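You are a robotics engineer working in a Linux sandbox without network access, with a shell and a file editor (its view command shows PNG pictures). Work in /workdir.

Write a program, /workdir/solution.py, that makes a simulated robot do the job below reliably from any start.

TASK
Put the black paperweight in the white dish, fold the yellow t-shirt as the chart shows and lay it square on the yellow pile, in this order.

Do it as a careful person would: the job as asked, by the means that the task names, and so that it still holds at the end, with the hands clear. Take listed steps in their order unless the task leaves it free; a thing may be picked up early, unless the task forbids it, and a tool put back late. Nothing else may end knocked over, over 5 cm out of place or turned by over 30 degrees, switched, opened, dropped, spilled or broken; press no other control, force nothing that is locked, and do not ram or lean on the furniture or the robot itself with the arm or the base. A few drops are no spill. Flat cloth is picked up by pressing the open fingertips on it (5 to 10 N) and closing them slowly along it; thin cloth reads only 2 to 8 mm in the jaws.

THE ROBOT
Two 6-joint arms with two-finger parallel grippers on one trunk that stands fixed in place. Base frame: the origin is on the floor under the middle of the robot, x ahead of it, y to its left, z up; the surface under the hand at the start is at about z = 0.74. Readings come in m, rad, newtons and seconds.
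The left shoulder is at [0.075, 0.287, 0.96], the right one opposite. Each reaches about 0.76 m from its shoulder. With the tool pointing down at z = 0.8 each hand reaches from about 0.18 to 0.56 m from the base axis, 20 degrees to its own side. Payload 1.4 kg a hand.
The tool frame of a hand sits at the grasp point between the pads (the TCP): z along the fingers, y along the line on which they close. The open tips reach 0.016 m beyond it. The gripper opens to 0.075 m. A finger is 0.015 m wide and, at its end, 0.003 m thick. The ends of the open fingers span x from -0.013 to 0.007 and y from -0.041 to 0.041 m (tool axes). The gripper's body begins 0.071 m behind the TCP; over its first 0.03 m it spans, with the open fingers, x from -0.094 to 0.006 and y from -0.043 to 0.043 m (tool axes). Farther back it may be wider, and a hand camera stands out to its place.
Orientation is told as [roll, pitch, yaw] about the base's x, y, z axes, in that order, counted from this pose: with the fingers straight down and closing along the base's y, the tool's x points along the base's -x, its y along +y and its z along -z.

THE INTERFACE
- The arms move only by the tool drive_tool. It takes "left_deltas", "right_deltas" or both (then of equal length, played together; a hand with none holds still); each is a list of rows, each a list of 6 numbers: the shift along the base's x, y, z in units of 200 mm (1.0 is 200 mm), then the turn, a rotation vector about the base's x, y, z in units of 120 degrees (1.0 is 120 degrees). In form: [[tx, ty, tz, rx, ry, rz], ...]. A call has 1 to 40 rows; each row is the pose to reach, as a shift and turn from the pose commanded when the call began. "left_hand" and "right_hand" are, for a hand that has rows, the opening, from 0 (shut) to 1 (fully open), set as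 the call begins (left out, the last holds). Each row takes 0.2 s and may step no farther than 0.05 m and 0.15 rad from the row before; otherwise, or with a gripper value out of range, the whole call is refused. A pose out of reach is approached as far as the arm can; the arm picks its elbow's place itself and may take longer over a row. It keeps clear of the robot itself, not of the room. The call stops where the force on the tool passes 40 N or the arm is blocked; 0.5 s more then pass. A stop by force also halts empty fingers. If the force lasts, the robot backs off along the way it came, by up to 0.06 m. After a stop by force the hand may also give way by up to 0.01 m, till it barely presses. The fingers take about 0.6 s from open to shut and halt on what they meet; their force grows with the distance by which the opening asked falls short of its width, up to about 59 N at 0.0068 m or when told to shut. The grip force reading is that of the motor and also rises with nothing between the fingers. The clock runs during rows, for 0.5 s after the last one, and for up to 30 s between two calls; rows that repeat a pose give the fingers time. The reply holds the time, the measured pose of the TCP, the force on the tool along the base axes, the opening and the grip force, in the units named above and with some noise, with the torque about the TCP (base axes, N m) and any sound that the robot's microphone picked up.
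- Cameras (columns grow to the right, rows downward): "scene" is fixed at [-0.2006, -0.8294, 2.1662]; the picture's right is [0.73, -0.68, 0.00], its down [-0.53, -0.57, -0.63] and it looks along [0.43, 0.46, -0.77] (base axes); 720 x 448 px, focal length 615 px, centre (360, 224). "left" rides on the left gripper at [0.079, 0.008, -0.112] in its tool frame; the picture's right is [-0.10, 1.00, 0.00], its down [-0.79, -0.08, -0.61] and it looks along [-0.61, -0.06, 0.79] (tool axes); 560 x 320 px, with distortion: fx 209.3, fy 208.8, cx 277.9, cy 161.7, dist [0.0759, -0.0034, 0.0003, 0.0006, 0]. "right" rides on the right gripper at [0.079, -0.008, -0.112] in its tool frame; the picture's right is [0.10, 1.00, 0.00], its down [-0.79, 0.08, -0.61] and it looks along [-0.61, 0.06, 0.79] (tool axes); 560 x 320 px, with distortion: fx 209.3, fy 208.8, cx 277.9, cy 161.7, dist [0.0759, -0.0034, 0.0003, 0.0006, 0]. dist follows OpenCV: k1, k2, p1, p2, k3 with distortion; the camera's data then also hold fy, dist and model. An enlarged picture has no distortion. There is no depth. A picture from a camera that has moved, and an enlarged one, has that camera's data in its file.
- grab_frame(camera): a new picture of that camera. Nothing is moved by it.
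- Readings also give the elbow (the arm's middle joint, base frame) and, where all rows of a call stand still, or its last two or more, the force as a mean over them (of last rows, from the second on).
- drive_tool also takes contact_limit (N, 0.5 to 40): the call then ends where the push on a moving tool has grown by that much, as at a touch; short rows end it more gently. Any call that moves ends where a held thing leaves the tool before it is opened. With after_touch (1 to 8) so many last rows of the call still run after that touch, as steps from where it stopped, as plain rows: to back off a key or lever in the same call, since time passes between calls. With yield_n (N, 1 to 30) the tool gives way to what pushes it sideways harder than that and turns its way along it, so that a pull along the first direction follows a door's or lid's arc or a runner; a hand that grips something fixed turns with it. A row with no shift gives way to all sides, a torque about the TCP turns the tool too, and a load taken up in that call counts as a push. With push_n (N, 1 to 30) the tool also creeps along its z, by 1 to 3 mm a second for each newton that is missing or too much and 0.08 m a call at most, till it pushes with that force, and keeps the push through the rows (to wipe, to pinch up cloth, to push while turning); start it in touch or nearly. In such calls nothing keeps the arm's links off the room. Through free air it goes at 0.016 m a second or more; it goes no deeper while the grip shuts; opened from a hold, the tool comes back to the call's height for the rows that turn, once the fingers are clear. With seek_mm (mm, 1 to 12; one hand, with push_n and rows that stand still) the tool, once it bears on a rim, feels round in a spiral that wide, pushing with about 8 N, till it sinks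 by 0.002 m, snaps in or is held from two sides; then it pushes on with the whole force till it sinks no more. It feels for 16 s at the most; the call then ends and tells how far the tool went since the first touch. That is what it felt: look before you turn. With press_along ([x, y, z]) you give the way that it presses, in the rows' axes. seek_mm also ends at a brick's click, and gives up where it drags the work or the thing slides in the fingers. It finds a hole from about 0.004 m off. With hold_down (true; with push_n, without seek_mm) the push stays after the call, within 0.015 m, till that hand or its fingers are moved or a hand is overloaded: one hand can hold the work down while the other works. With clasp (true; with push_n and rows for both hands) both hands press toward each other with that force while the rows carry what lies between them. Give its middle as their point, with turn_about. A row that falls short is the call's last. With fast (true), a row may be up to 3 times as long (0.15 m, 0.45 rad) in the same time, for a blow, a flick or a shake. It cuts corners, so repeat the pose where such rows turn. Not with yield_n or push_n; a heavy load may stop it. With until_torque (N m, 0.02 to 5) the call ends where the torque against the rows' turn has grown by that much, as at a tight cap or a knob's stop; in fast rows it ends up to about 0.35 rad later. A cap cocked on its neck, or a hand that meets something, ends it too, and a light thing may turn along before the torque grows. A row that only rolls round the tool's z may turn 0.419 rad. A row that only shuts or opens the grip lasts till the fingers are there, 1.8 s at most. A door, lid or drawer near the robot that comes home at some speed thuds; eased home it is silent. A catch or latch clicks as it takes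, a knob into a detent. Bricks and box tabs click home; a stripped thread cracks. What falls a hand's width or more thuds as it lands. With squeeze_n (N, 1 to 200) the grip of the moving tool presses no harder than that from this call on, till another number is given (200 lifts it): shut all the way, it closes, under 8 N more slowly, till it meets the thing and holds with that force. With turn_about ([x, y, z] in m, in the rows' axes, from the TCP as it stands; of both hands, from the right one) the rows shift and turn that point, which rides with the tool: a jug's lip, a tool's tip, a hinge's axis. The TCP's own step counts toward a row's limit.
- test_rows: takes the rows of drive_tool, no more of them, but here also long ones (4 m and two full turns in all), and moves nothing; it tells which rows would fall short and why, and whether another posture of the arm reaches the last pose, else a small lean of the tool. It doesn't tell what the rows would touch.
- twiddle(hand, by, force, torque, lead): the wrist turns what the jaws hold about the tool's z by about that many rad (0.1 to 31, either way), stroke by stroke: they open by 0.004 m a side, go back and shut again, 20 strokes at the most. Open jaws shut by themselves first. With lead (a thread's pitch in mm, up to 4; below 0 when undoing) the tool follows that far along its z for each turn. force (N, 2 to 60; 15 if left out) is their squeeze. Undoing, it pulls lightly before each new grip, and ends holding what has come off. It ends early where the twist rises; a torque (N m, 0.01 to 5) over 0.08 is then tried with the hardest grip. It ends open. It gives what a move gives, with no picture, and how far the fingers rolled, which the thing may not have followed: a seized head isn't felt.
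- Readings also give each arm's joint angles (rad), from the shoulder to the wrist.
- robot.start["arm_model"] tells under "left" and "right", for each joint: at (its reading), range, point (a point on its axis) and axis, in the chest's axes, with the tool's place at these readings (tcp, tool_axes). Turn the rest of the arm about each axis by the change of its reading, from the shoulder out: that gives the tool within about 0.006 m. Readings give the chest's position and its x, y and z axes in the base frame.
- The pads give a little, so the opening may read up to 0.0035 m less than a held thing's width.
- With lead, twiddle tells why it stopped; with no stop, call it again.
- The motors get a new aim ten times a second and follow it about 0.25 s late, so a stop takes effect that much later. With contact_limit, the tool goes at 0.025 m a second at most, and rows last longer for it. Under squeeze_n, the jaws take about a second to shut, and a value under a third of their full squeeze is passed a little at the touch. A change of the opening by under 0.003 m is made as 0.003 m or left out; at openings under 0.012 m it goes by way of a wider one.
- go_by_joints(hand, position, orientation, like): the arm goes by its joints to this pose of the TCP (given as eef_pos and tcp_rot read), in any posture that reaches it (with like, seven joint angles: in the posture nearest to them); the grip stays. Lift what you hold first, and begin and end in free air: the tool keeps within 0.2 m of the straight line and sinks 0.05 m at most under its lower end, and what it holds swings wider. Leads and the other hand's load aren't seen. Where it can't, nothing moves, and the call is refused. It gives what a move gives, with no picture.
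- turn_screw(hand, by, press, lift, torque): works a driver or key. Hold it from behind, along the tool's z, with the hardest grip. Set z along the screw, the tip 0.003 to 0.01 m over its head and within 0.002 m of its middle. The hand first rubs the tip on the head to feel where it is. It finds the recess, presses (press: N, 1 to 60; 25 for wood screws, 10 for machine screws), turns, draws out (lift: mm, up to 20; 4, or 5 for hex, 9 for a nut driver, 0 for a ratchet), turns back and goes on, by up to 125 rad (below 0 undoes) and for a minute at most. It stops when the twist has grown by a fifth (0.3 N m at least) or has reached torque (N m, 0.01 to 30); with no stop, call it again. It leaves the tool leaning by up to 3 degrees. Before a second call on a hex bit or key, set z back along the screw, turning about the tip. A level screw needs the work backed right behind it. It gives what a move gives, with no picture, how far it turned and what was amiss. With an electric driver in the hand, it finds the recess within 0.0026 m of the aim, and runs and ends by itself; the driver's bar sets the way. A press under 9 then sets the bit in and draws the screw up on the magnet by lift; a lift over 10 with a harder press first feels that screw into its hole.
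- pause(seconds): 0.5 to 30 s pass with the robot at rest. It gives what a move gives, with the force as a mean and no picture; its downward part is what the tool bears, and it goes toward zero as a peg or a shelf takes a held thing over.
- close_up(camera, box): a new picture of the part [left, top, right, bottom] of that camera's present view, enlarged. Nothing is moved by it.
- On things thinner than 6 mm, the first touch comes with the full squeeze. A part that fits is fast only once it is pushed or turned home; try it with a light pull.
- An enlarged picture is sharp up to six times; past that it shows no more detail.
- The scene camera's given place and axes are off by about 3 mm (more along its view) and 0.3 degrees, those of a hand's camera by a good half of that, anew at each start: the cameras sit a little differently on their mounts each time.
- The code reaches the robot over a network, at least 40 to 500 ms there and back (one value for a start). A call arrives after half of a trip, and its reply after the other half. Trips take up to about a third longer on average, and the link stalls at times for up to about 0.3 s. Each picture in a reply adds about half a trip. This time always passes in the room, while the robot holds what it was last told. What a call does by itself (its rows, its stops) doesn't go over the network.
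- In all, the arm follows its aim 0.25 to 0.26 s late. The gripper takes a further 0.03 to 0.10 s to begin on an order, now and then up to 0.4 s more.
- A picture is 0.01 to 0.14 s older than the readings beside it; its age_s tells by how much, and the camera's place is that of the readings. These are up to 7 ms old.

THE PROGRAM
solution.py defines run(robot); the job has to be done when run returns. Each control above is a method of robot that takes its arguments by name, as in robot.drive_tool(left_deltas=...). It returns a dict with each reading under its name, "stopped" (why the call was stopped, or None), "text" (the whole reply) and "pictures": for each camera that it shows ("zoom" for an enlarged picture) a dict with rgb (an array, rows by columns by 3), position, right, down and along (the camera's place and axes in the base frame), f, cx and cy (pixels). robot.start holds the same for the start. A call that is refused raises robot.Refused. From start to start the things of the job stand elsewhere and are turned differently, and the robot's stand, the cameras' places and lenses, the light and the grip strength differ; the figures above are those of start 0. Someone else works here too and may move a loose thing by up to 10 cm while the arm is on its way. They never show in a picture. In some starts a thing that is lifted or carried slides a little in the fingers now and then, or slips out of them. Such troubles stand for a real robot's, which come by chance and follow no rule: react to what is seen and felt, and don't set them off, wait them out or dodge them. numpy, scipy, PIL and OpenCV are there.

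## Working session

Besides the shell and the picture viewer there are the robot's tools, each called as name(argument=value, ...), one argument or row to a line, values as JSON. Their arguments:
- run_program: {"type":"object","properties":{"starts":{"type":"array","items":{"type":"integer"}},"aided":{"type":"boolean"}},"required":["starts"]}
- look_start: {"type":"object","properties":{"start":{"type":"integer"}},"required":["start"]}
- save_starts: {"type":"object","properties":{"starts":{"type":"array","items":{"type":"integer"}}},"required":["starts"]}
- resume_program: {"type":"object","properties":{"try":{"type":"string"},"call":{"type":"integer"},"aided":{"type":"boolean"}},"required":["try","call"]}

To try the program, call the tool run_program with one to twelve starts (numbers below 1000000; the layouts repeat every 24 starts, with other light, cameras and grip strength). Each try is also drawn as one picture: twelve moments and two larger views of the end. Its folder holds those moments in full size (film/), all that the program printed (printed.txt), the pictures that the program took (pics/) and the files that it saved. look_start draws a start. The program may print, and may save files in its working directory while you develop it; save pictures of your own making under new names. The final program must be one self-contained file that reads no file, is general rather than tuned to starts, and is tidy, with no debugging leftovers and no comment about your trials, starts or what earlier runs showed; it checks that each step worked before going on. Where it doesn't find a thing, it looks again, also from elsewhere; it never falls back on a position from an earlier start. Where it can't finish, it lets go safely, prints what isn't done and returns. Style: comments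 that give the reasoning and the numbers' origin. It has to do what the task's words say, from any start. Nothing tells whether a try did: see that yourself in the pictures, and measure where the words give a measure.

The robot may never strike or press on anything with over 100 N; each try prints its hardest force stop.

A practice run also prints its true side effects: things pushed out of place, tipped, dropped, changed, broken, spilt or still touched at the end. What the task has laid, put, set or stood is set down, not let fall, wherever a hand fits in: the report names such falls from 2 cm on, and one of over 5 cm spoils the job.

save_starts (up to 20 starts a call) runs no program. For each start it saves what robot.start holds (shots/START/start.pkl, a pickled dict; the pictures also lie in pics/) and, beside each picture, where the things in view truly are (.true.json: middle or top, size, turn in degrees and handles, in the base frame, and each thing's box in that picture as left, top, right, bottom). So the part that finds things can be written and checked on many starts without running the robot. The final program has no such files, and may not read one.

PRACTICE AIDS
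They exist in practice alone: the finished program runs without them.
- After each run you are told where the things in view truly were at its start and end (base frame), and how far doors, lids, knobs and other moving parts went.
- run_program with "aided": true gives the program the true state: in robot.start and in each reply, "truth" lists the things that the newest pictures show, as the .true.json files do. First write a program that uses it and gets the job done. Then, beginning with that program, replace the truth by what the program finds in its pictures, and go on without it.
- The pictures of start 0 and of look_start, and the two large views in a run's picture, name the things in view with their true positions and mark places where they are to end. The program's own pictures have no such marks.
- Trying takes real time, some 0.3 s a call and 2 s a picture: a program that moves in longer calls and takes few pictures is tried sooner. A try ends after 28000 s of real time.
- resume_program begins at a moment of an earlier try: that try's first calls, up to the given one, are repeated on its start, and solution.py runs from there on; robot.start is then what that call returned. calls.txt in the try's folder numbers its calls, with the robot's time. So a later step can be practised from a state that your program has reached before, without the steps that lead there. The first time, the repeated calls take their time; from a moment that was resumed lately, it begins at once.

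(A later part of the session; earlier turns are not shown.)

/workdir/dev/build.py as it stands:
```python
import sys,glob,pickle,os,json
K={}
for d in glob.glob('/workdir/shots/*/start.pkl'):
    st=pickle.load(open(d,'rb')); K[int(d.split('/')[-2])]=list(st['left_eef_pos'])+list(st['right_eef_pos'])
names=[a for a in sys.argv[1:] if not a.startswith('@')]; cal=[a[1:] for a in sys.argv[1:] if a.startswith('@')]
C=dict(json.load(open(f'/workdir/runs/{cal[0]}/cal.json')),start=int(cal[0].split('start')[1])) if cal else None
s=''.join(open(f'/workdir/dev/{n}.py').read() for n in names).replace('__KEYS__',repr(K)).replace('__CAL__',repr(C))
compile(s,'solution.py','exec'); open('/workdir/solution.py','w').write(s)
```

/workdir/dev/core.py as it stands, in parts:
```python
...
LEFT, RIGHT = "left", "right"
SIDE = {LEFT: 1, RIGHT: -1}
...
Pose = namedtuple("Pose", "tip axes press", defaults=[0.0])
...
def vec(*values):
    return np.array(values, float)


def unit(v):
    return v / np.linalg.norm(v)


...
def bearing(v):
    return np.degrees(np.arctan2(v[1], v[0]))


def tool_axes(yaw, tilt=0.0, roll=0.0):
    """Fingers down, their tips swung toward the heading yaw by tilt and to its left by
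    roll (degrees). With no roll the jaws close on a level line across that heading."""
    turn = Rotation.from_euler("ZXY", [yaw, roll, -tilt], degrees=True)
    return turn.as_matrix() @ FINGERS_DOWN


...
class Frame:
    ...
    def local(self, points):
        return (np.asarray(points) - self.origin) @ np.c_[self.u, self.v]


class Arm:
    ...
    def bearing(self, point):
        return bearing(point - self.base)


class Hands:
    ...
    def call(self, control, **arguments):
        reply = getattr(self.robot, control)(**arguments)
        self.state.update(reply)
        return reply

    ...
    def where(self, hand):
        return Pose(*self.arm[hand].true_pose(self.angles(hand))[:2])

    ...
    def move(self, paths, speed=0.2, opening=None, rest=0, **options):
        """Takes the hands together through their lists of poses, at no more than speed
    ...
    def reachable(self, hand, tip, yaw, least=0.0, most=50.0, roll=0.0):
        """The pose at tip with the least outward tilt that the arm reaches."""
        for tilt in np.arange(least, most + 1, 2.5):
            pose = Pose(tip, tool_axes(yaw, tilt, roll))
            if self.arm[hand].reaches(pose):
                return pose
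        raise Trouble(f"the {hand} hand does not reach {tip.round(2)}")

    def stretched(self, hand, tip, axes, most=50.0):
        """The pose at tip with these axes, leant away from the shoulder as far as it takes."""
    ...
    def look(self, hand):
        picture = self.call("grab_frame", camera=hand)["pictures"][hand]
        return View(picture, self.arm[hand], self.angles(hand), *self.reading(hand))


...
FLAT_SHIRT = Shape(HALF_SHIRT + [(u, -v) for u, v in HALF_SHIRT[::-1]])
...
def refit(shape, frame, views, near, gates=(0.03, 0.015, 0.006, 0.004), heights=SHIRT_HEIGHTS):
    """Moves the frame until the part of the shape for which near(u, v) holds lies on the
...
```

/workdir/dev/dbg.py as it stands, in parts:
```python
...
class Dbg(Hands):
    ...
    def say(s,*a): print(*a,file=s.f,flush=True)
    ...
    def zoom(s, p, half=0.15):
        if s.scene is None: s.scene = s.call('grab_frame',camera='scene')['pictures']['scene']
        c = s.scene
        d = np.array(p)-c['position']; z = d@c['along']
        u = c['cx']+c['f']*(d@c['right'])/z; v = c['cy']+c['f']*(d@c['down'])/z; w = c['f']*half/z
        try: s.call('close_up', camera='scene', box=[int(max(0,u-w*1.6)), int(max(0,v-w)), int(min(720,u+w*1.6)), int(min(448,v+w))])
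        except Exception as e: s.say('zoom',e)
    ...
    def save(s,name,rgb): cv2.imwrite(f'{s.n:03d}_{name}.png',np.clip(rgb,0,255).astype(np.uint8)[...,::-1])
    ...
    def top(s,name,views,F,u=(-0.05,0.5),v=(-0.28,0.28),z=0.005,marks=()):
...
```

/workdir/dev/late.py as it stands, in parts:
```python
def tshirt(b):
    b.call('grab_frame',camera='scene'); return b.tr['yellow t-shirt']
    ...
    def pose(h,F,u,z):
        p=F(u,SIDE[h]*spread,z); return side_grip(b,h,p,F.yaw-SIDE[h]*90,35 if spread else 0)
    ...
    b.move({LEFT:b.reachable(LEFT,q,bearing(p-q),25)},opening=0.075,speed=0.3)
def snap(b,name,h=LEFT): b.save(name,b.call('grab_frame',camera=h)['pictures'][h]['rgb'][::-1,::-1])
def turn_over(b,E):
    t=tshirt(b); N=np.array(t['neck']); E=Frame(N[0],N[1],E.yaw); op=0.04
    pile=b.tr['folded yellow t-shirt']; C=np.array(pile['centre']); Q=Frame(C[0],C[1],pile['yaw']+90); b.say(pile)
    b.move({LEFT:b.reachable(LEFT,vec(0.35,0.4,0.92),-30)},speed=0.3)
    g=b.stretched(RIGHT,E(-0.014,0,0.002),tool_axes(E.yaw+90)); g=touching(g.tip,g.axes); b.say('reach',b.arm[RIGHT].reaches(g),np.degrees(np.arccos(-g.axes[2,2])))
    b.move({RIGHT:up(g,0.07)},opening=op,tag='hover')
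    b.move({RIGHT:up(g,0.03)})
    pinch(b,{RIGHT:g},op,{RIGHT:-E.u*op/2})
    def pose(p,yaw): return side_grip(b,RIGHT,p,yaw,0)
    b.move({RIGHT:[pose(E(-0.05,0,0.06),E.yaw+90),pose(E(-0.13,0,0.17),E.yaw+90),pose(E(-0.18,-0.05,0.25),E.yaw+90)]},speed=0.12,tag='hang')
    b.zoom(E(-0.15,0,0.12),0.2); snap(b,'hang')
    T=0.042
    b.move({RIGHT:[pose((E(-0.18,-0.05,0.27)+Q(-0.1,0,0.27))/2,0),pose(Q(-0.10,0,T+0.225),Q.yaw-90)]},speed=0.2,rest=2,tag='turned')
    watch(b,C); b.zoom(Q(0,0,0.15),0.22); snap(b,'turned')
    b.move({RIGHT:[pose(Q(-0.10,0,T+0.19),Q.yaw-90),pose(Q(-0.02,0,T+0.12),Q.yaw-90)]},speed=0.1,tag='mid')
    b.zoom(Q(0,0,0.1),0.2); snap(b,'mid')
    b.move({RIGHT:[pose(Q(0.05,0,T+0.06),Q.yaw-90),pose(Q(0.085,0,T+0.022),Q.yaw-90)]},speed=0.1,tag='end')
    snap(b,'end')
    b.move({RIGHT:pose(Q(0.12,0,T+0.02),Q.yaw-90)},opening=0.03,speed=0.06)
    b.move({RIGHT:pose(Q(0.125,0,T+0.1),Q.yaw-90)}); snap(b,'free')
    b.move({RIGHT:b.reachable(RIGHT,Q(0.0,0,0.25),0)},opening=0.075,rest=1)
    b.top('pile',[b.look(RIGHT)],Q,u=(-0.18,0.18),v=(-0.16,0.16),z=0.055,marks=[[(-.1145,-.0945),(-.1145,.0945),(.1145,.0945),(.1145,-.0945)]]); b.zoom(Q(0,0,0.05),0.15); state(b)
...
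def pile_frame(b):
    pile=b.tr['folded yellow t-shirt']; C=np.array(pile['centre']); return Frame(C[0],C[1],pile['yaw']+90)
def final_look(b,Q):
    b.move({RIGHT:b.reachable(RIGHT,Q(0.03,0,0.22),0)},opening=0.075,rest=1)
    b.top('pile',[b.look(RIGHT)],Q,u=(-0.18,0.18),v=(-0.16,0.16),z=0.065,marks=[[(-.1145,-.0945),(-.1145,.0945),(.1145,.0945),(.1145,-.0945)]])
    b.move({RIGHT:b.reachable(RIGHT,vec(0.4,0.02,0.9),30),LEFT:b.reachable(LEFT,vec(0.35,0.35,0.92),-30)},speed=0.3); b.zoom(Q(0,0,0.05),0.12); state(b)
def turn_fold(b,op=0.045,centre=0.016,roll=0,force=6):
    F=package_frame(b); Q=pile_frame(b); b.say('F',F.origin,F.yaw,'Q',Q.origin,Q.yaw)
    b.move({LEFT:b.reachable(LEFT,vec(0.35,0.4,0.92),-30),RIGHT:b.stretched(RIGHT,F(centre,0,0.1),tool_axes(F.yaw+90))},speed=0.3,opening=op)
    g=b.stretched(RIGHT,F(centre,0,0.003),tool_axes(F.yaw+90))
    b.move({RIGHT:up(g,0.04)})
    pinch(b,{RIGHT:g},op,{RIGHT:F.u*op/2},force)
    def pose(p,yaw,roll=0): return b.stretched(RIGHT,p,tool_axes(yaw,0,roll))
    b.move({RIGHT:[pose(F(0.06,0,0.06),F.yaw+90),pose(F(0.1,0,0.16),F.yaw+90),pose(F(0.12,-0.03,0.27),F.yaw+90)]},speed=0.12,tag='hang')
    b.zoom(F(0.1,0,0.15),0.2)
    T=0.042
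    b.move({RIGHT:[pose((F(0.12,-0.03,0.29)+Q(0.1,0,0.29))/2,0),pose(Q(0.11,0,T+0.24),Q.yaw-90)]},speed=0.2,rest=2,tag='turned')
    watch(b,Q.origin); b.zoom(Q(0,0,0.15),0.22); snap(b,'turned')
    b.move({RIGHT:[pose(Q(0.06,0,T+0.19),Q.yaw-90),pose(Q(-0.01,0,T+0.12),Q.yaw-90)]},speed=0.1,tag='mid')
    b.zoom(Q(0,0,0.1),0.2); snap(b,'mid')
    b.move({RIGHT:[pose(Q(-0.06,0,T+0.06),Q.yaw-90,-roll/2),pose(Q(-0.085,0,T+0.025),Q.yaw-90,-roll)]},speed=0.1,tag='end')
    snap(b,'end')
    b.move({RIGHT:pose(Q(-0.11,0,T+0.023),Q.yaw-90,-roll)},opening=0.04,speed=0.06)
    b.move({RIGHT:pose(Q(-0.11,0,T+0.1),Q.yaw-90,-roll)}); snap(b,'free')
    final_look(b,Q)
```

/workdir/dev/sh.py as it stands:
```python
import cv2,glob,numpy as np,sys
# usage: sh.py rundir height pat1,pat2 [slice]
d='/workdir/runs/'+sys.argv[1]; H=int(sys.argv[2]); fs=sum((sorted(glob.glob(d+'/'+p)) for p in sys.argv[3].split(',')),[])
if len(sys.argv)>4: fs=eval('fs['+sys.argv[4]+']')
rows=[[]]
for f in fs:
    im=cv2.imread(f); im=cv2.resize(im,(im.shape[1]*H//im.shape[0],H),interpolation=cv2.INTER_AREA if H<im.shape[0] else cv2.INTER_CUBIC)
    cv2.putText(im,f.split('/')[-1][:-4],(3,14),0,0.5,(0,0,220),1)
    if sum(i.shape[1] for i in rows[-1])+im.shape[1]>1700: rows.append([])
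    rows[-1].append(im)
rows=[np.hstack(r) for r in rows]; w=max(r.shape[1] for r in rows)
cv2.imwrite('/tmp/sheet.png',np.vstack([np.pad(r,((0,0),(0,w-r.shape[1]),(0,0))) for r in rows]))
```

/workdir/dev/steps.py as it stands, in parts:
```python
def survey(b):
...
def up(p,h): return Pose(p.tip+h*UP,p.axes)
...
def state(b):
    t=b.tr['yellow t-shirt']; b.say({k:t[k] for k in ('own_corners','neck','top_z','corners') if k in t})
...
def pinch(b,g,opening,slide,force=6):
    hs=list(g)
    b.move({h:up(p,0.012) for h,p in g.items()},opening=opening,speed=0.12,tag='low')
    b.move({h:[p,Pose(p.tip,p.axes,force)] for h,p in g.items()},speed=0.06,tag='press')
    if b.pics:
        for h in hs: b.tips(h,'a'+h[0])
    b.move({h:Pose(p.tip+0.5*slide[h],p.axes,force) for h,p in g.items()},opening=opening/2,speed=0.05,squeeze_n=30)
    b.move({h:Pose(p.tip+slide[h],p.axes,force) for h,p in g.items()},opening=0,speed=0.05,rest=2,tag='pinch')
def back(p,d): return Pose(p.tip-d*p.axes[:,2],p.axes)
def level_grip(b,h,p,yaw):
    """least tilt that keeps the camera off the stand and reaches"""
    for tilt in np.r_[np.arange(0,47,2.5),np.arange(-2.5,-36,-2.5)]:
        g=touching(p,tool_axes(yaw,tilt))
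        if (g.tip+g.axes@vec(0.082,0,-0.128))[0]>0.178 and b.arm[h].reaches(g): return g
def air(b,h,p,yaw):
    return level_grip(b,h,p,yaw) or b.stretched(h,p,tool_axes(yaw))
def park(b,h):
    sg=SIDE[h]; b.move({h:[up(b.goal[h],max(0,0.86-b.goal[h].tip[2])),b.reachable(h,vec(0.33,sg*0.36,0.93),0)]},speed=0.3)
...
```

View /tmp/sheet.png

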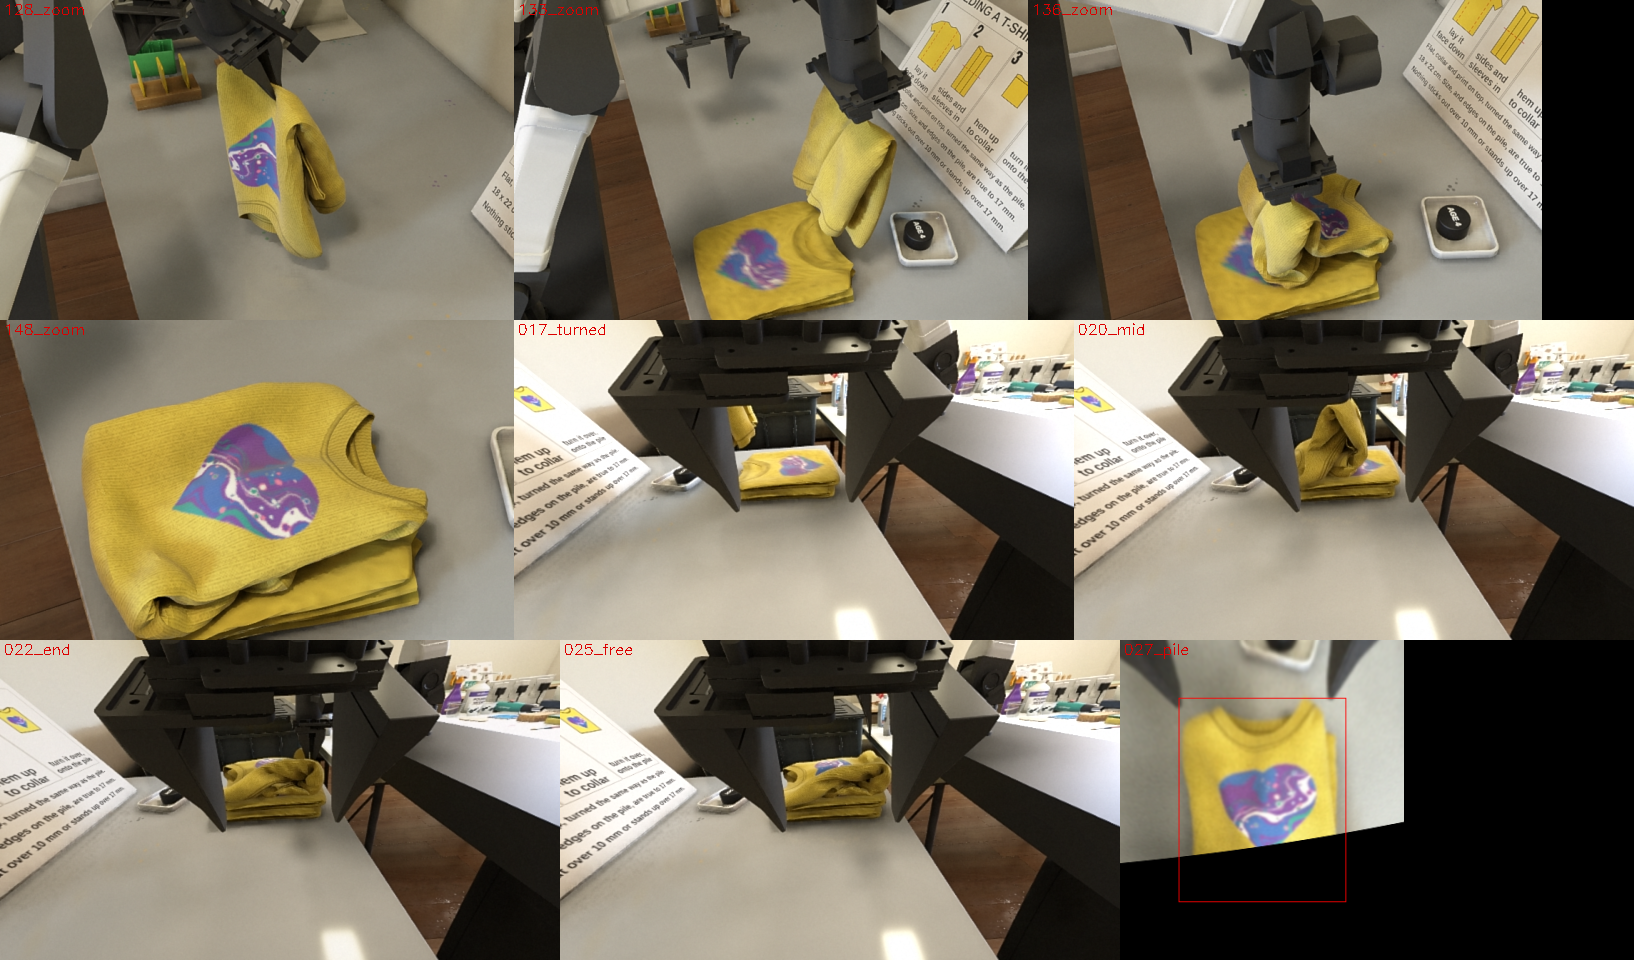

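```bash
cd /workdir && python3 - <<'E'
s=open('dev/late.py').read()
a=s.index("    b.move({RIGHT:[pose((F(0.12"); z=s.index("    snap(b,'end')\n    b.move({RIGHT:pose(Q(-0.11")
s=s[:a]+'''    b.move({RIGHT:[pose((F(0.12,-0.03,0.29)+Q(0.15,0,0.29))/2,0),pose(Q(0.19,0,T+0.23),Q.yaw-90)]},speed=0.2,rest=2,tag='turned')
    q=Q(0.03,0.33,0.06); b.move({LEFT:b.reachable(LEFT,q,-95,40)},opening=0.075,speed=0.3)
    b.move({RIGHT:[pose(Q(0.19,0,T+0.19),Q.yaw-90),pose(Q(0.11,0,T+0.18),Q.yaw-90)]},speed=0.1,tag='mid'); snap(b,'a')
    b.move({RIGHT:[pose(Q(0.04,0,T+0.155),Q.yaw-90)]},speed=0.1,tag='mid'); snap(b,'b')
    b.move({RIGHT:[pose(Q(-0.02,0,T+0.115),Q.yaw-90)]},speed=0.1,tag='mid')
    b.zoom(Q(0,0,0.1),0.2); snap(b,'c')
    b.move({RIGHT:[pose(Q(-0.07,0,T+0.065),Q.yaw-90,-roll/2),pose(Q(-0.095,0,T+0.028),Q.yaw-90,-roll)]},speed=0.1,tag='end')
'''+s[z:]
s=s.replace("def snap(b,name,h=LEFT): b.save(name,b.call('grab_frame',camera=h)['pictures'][h]['rgb'][::-1,::-1])","def snap(b,name,h=LEFT): b.save(name,b.call('close_up',camera=h,box=[190,10,370,125])['pictures']['zoom']['rgb'])")
s=s.replace("Q(0.03,0,0.22),0)","Q(-0.03,0,0.22),0)")
open('dev/late.py','w').write(s)
E
python3 dev/build.py core dbg steps late e13 @019_start24
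```

```text
(no output)
```

resume_program(
  try="019_start24",
  call=92,
  aided=true,
)

```text
start 24: the program ran to its end; ended at 188 s after 30 calls; force stops 0; side effects: none; picture: runs/021_start24/film.png
truly, at the start (base frame, m): black paperweight middle [0.394, -0.251, 0.794], turned -94.0 degrees; tee dish top [0.63, -0.291, 0.744], turned -110.0 degrees; yellow t-shirt middle [0.498, 0.137, 0.742], its own corners (two of the hem, then the upper outer ends) [[0.277, -0.042, 0.742], [0.257, 0.29, 0.742], [0.598, 0.396, 0.743], [0.627, -0.108, 0.743]], the middle of its top edge [0.701, 0.149, 0.742], 100% lying open; folded yellow t-shirt middle [0.411, -0.255, 0.771], turned -92.0 degrees; folded yellow t-shirt middle [0.41, -0.254, 0.75], turned -95.0 degrees; white dish middle [0.63, -0.291, 0.748], turned -110.0 degrees
truly, at the end (base frame, m): black paperweight middle [0.623, -0.287, 0.756], turned -101.0 degrees; tee dish top [0.63, -0.291, 0.744], turned -110.0 degrees; yellow t-shirt middle [0.363, -0.248, 0.799], its own corners (two of the hem, then the upper outer ends) [[0.456, -0.232, 0.792], [0.434, -0.293, 0.794], [0.395, -0.183, 0.795], [0.42, -0.285, 0.81]], the middle of its top edge [0.48, -0.266, 0.783], 26% lying open; cup divider middle [0.359, 0.58, 0.778], turned -90.0 degrees; cup divider middle [0.399, 0.58, 0.778], turned -90.0 degrees; cup divider middle [0.439, 0.58, 0.778], turned -90.0 degrees; divider block middle [0.4, 0.58, 0.75], turned -90.0 degrees; folded yellow t-shirt middle [0.388, -0.254, 0.771], turned -93.0 degrees; folded yellow t-shirt middle [0.4, -0.254, 0.75], turned -95.0 degrees; blank panel middle [0.56, 0.64, 0.818], turned -90.0 degrees; split cup middle [0.4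, 0.695, 0.764], turned -98.0 degrees; panel rest middle [0.56, 0.64, 0.757], turned -90.0 degrees; white dish middle [0.63, -0.291, 0.748], turned -110.0 degrees
```

```bash
cd /workdir && tail -2 runs/021_start24/log.txt | cut -c1-300; python3 dev/sh.py 021_start24 300 'pics/*zoom.png,0*pile.png' '1:'
```

```text
[22] end      t=176 w=229 r [ 0.294 -0.249  0.81 ] e=[1 0 0] 0d F=[-1 -1  1] o=4.4
{'own_corners': [[0.456, -0.232, 0.792], [0.434, -0.293, 0.794], [0.395, -0.183, 0.795], [0.42, -0.285, 0.81]], 'neck': [0.48, -0.266, 0.783], 'top_z': 0.833, 'corners': [[0.258, -0.323, 0.804], [0.478, -0.331, 0.785], [0.491, -0.178, 0.79], [0.282, -0.169, 0.82]]}
```

View /tmp/sheet.png

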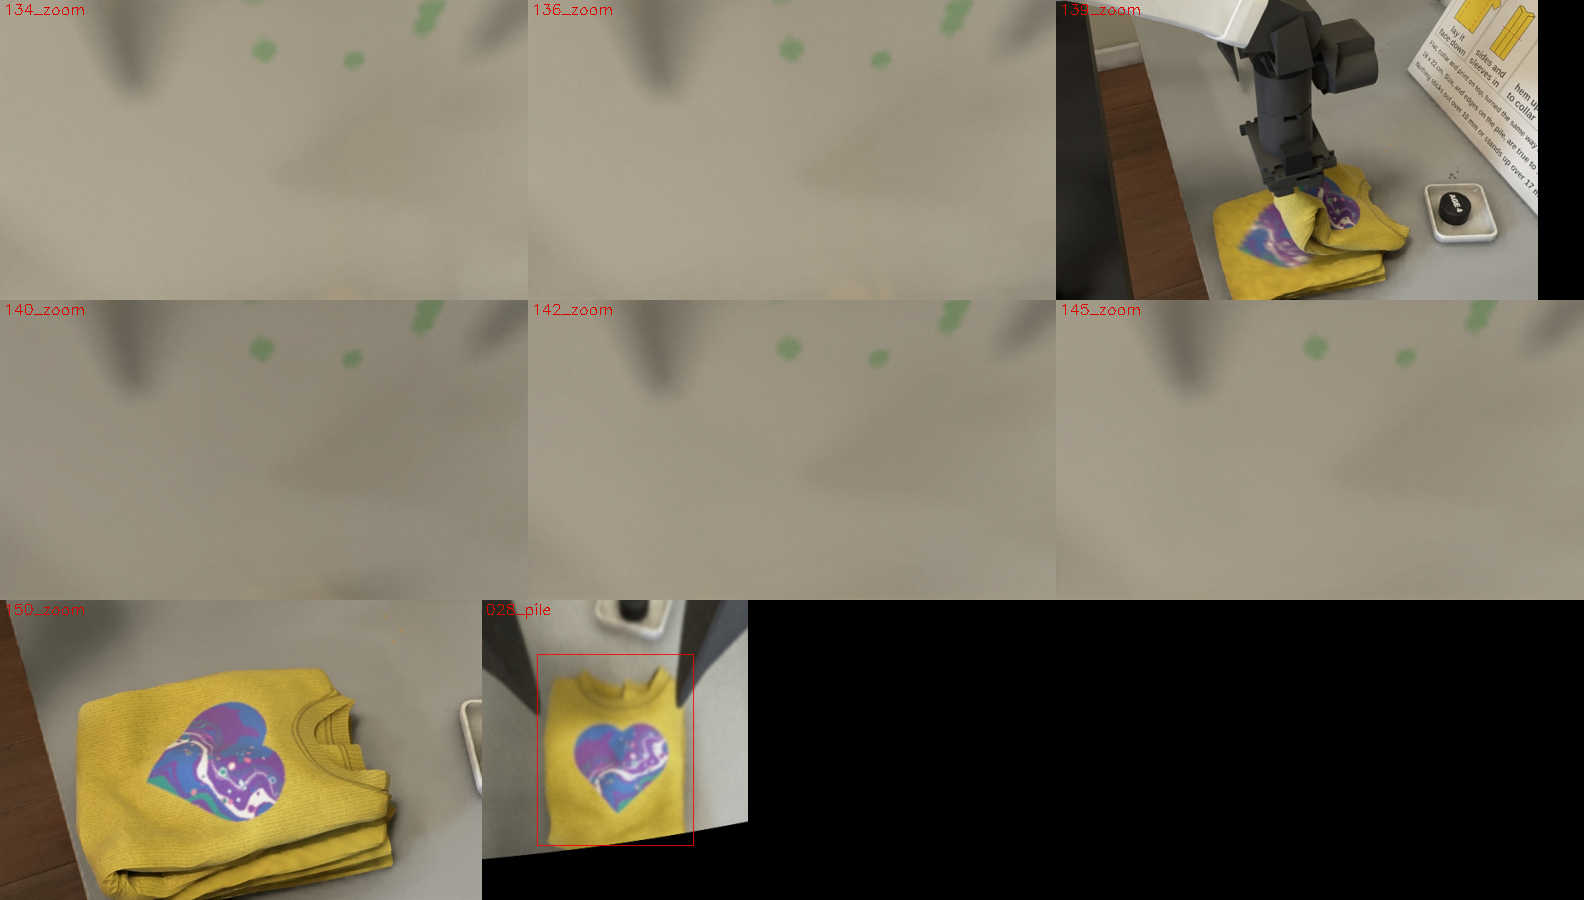

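```bash
cd /workdir && tail -3 runs/021_start24/calls.txt; cp runs/016_start24/cal.json runs/021_start24/; python3 - <<'E'
s=open('dev/late.py').read()
a=s.index("def snap"); z=s.index("def turn_over")
s=s[:a]+'''def snap(b,name,p=None,h=LEFT,half=0.17):
    p=b.aim_at if p is None else p
    tip,tool=b.where(h)[:2]; c=tip+tool@vec(0.082,0.008*SIDE[h],-0.128); d=tool.T@(p-c); sg=SIDE[h]
    R=np.array([[-0.10*sg,1,0],[-0.79,-0.08*sg,-0.61],[-0.61,-0.06*sg,0.79]]); d=R@d; u,v,w=278+209*d[0]/d[2],162+209*d[1]/d[2],209*half/d[2]
    b.save(name,b.call('close_up',camera=h,box=[int(max(0,u-w)),int(max(0,v-w*4/7)),int(min(560,u+w)),int(min(320,v+w*4/7))])['pictures']['zoom']['rgb'][::-1,::-1])
def side_cam(b,Q):
    b.aim_at=Q(0,0,0.07); b.move({LEFT:b.reachable(LEFT,Q(0.0,0.26,0.012),-92,44)},opening=0.075,speed=0.3)
'''+s[z:]
s=s.replace("q=Q(0.03,0.33,0.06); b.move({LEFT:b.reachable(LEFT,q,-95,40)},opening=0.075,speed=0.3)","side_cam(b,Q)")
open('dev/late.py','w').write(s)
E
cat > dev/e14.py <<'E'

def run(robot):
    b=Dbg(robot); b.pics=False; tshirt(b); Q=pile_frame(b)
    b.move({RIGHT:b.reachable(RIGHT,Q(-0.08,-0.05,0.14),-80)},speed=0.3,opening=0.03)
    side_cam(b,Q); snap(b,'before')
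    for u,v in ((-0.095,0.06),(-0.1,-0.055),(-0.1,0),(-0.06,0.055),(-0.06,-0.055)):
        g=Pose(Q(u,v,0.048),tool_axes(-90))
        b.move({RIGHT:[up(g,0.07),up(g,0.02)]},opening=0.02)
        b.move({RIGHT:[g,Pose(g.tip,g.axes,8)]},speed=0.06,rest=3,tag='pat'); snap(b,'press')
        b.move({RIGHT:up(g,0.07)},speed=0.1,rest=2); snap(b,'after'); b.say(tshirt(b)['top_z'])
    final_look(b,Q)
E
python3 dev/build.py core dbg steps late e14 @021_start24
```

```text
120 184.6 s grab_frame
121 188.0 s drive_tool
122 188.2 s close_up
```

resume_program(
  try="021_start24",
  call=122,
  aided=true,
)

```text
start 24: the program ran to its end; ended at 241 s after 41 calls; force stops 0; side effects: none; picture: runs/022_start24/film.png
truly, at the start (base frame, m): black paperweight middle [0.394, -0.251, 0.794], turned -94.0 degrees; tee dish top [0.63, -0.291, 0.744], turned -110.0 degrees; yellow t-shirt middle [0.498, 0.137, 0.742], its own corners (two of the hem, then the upper outer ends) [[0.277, -0.042, 0.742], [0.257, 0.29, 0.742], [0.598, 0.396, 0.743], [0.627, -0.108, 0.743]], the middle of its top edge [0.701, 0.149, 0.742], 100% lying open; folded yellow t-shirt middle [0.411, -0.255, 0.771], turned -92.0 degrees; folded yellow t-shirt middle [0.41, -0.254, 0.75], turned -95.0 degrees; white dish middle [0.63, -0.291, 0.748], turned -110.0 degrees
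truly, at the end (base frame, m): black paperweight middle [0.623, -0.287, 0.756], turned -101.0 degrees; tee dish top [0.63, -0.291, 0.744], turned -110.0 degrees; yellow t-shirt middle [0.362, -0.247, 0.797], its own corners (two of the hem, then the upper outer ends) [[0.456, -0.232, 0.791], [0.434, -0.294, 0.794], [0.395, -0.183, 0.795], [0.419, -0.287, 0.809]], the middle of its top edge [0.479, -0.266, 0.783], 26% lying open; cup divider middle [0.359, 0.58, 0.778], turned -90.0 degrees; cup divider middle [0.399, 0.58, 0.778], turned -90.0 degrees; cup divider middle [0.439, 0.58, 0.778], turned -90.0 degrees; divider block middle [0.4, 0.58, 0.75], turned -90.0 degrees; folded yellow t-shirt middle [0.388, -0.254, 0.771], turned -93.0 degrees; folded yellow t-shirt middle [0.4, -0.254, 0.75], turned -95.0 degrees; blank panel middle [0.56, 0.64, 0.818], turned -90.0 degrees; split cup middle [0.4, 0.695, 0.764], turned -98.0 degrees; panel rest middle [0.56, 0.64, 0.757], turned -90.0 degrees; white dish middle [0.63, -0.291, 0.748], turned -110.0 degrees
```

```bash
cd /workdir && cat runs/022_start24/log.txt | cut -c1-300; python3 dev/sh.py 022_start24 240 '0*.png'
```

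```text
[8] pat      t=202 w=40 r [ 0.291 -0.189  0.787] e=[-5  0 -1] 1d F=[ 0  1 12] o=20.1
0.823
[14] pat      t=209 w=88 r [ 0.279 -0.303  0.787] e=[-7  0 -1] 1d F=[ 0 -1 13] o=20.1
0.823
[20] pat      t=215 w=120 r [ 0.282 -0.249  0.784] e=[-6  0 -4] 1d F=[-1  0  8] o=20.1
0.823
[26] pat      t=222 w=156 r [ 0.327 -0.195  0.788] e=[-4  1  0] 1d F=[ 0 -1 12] o=20.1
0.823
[32] pat      t=229 w=198 r [ 0.323 -0.307  0.786] e=[-2 -1 -2] 0d F=[ 0  1 11] o=20.1
0.822
{'own_corners': [[0.456, -0.232, 0.791], [0.434, -0.294, 0.794], [0.395, -0.183, 0.795], [0.419, -0.287, 0.809]], 'neck': [0.479, -0.266, 0.783], 'top_z': 0.822, 'corners': [[0.258, -0.331, 0.791], [0.476, -0.335, 0.787], [0.49, -0.177, 0.791], [0.277, -0.163, 0.802]]}
```

View /tmp/sheet.png

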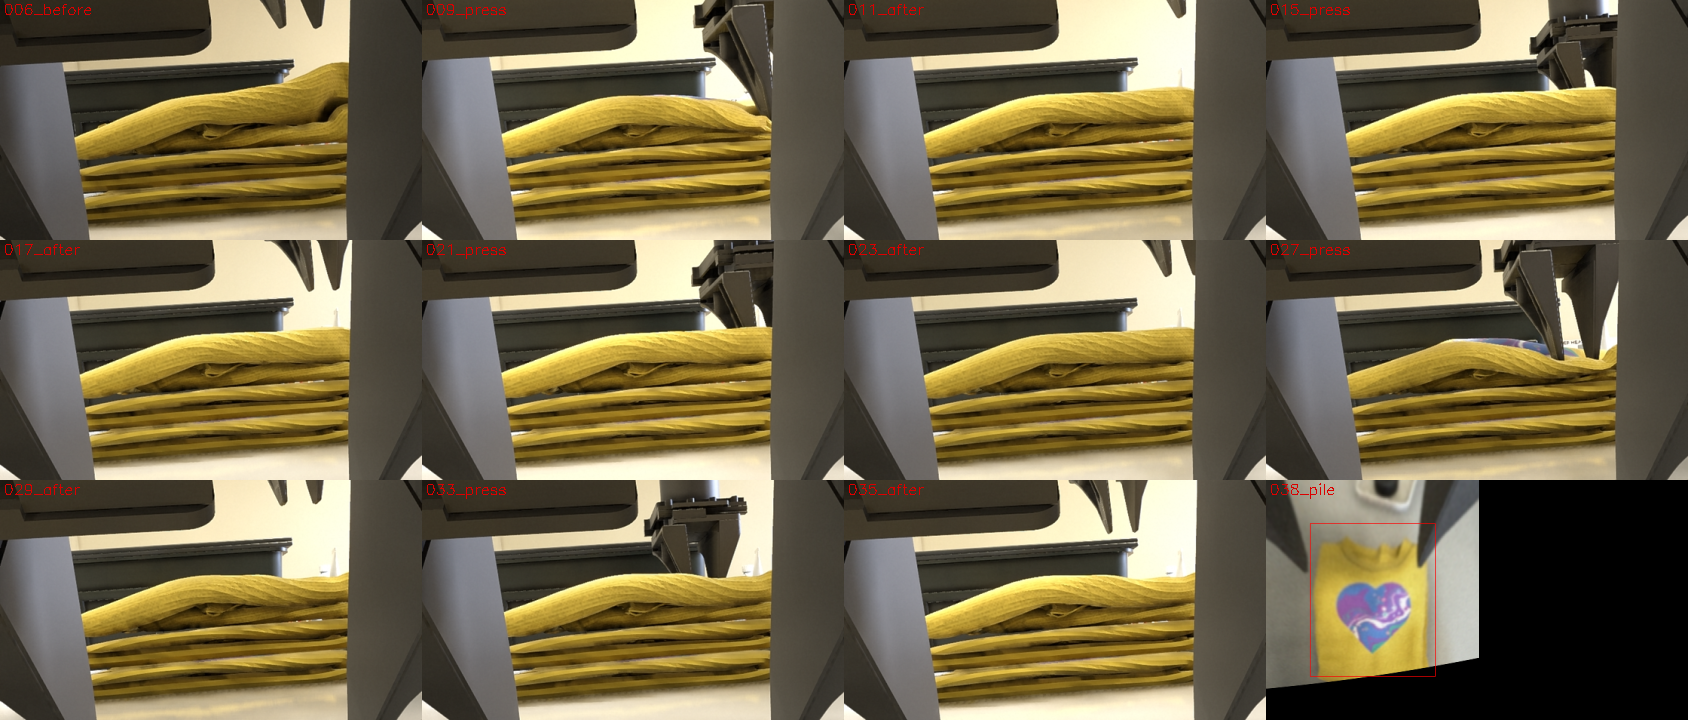

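```bash
cd /workdir && python3 - <<'E'
import cv2,glob,numpy as np
rows=[]
for pat in ('half','top'):
    ims=[]
    for s in (5,1,2,24,7,27):
        f=sorted(glob.glob(f'runs/016_start{s}/*{pat}.png'))
        im=cv2.imread(f[0]); w=im.shape[1]//2; im=im[20:520,w:]
        if pat=='half': im=im[:,120:440]
        im=im[:,30:300].copy(); cv2.putText(im,str(s),(3,18),0,0.7,(0,0,255),2); ims.append(im)
    rows.append(np.hstack(ims))
cv2.imwrite('/tmp/sheet.png',np.vstack(rows))
E
```

```text
(no output)
```

View /tmp/sheet.png

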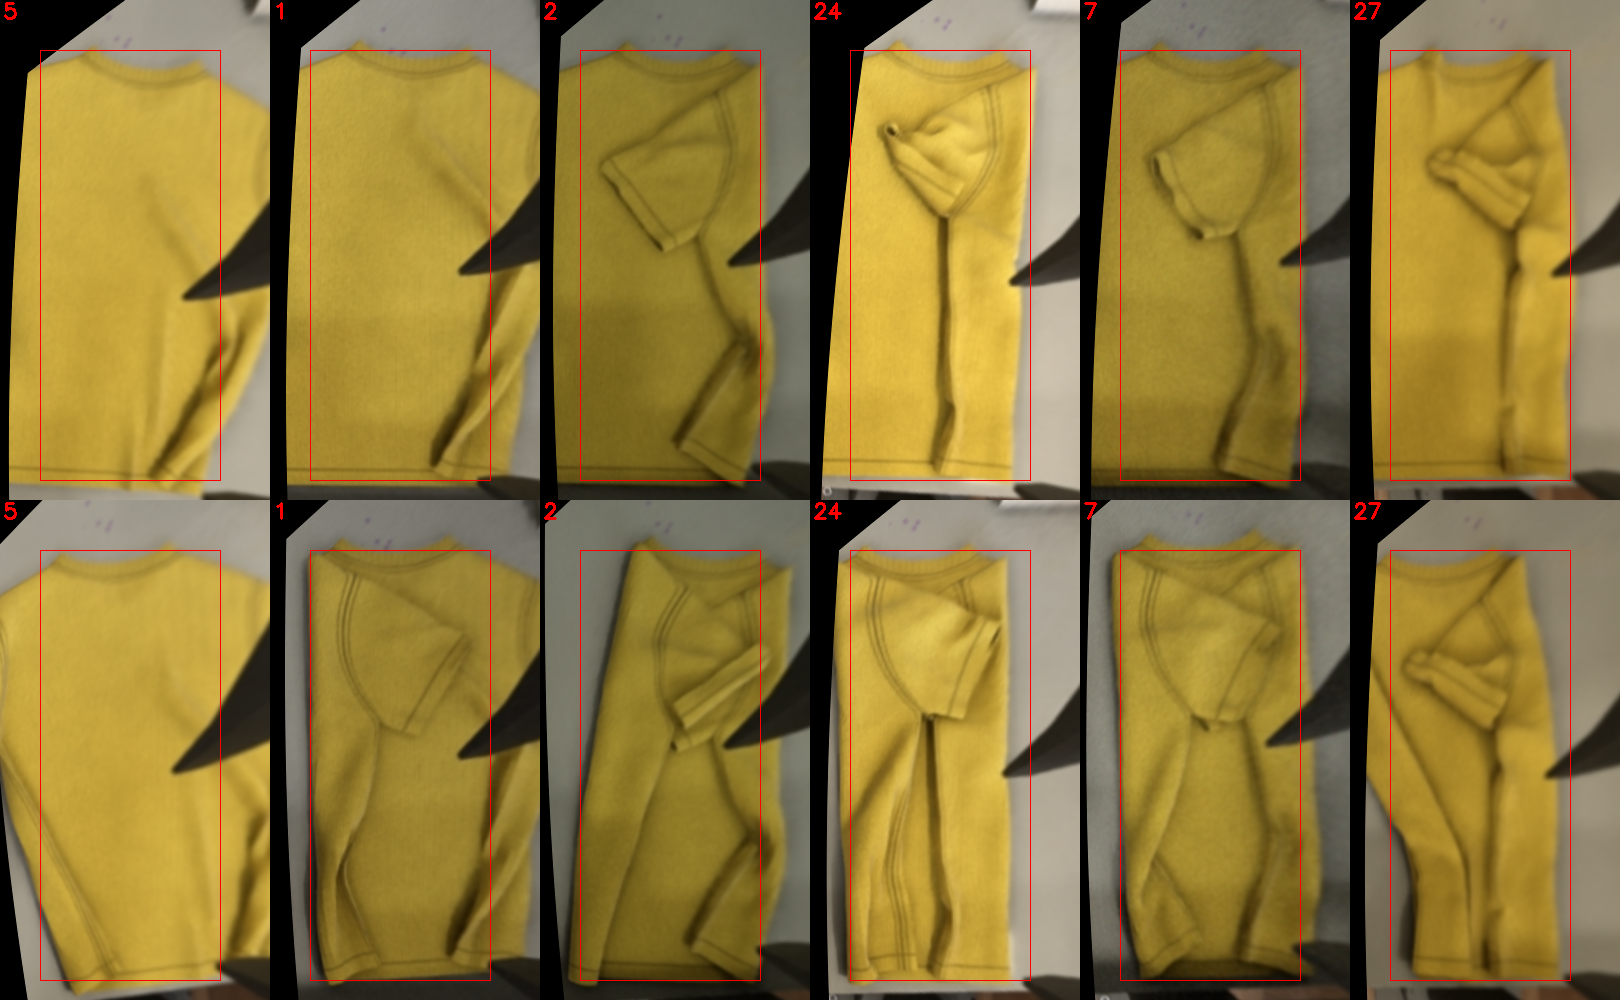

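```bash
cd /workdir && cat > dev/side2.py <<'E'
def strip_view(b,S,name,u=0.2):
    p=S(u,0.02,0.2); p[0]=min(p[0],0.46)
    b.move({LEFT:b.stretched(LEFT,p,tool_axes(-90,-12))},opening=0.075,rest=1,speed=0.3); w=b.look(LEFT)
    b.top(name,[w],S,marks=[[(0,0.09),(0.43,0.09),(0.43,-0.09),(0,-0.09)]],u=(-0.03,0.47),v=(-0.14,0.14)); return w
def sleeve(b,S,sg,fold=0.092):
    P=b.P; h=LEFT; op=P['op']; m=vec(1,sg)
    tip,low=vec(0.341,0.262),vec(0.249,0.205); t=unit(low-tip); n=vec(-t[1],t[0]); n*=-np.sign(n[1])
    turn=sg*np.degrees(np.arctan2(n[0],-n[1]))
    for along in np.arange(P['along'],0.09,0.01):
        grip=tip+along*t+P['inside']*n; g=level_grip(b,h,S(*grip*m,0.001),S.yaw+turn)
        if g: break
    p=S(*(grip+[-0.04,0])*m,0.13); d=p-b.arm[h].base; r=np.linalg.norm(d[:2]); p[:2]-=d[:2]/r*max(0,r-0.52)
    b.move({h:b.reachable(h,p,b.arm[h].bearing(p))},opening=0.075,rest=1,speed=0.3)
    A,n1=refit(FLAT_SHIRT,S,[b.look(h)],lambda u,v:(sg*v>0.172)|((sg*v>0)&(u>0.35)))
    b.say('sleeve',sg,round(along,3),'refit',round(n1,2),(A(*grip*m)-S(*grip*m))[:2],round(A.yaw-S.yaw,1))
    g=air(b,h,A(*grip*m,0.001),A.yaw+turn)
    b.move({h:back(g,0.05)},opening=op)
    pinch(b,{h:g},op,{h:(A(*n*m)-A.origin)*op/2})
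    G=grip+n*op/2; first=S.local(A(*G*m))*m; r=G[1]-fold; last=vec(G[0],G[1]-2*r+P['slack']); land=0.012+0.004*(sg>0)
    def pose(s,off,lift=0,on=0):
        w=first+s*(last-first)+on*n*[-1,1]+np.array(off)*[1,-1]*min(1,s/P['ramp'])
        z=0.001+lift+np.interp(s,[0,0.1,0.3,0.5,0.7,0.9,1],np.array([0,0.3,0.6,0.68,0.52,0.2,0])*r*P['arc']+np.array([0,0.4,0.8,1,1,1,1])*land)
        return air(b,h,S(*w*m,z),S.yaw+turn*(1-2*s))
    ss=(0,0.1,0.3,0.5,0.7,0.9,1); end=P['end']
    if P['over']:
        b.move({h:[pose(s,P['over']) for s in ss[:-1]]+[pose(1,P['over'],0.015)]},speed=P['speed'],tag='over')
        b.move({h:[pose(0.85,end,0.015),pose(0.9,end),pose(1,end)]},speed=0.12)
    else: b.move({h:[pose(s,end) for s in ss]},speed=P['speed'],tag='over')
    b.move({h:pose(1,end,on=P['on'])},opening=0.025,speed=0.06)
    b.move({h:pose(1,end,0.05,on=P['on'])})
E
cat > dev/e15.py <<'E'

def run(robot):
    b=Dbg(robot); b.pics=False
    b.P=dict(op=0.03,along=0.02,inside=0.016,slack=0.005,arc=1.0,on=0.035,over=None,end=(0,0),ramp=0.7,speed=0.12)
    b.P.update({1:dict(end=(0.02,0)),2:dict(end=(0.04,0)),3:dict(end=(0.06,0)),11:dict(over=(0.05,0.02),end=(0.01,0)),6:dict(over=(0.07,0.0),end=(0.01,0)),
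      25:dict(over=(0.03,0.04),end=(0.01,0)),26:dict(end=(0.04,0),arc=1.3),27:dict(end=(0.04,0),ramp=0.3),30:dict(end=(0.03,0),along=0.04),35:dict(end=(0.03,0),speed=0.24)}.get(b.start,{}))
    S=survey(b); park(b,RIGHT)
    sleeve(b,S,-1); w=strip_view(b,S,'half'); state(b)
    S,n=refit(FLAT_SHIRT,S,[w],lambda u,v:v>-0.04); b.say('S',S.origin,S.yaw,n)
    sleeve(b,S,1); strip_view(b,S,'top'); state(b)
E
python3 dev/build.py core dbg steps side2 e15
```

```text
(no output)
```

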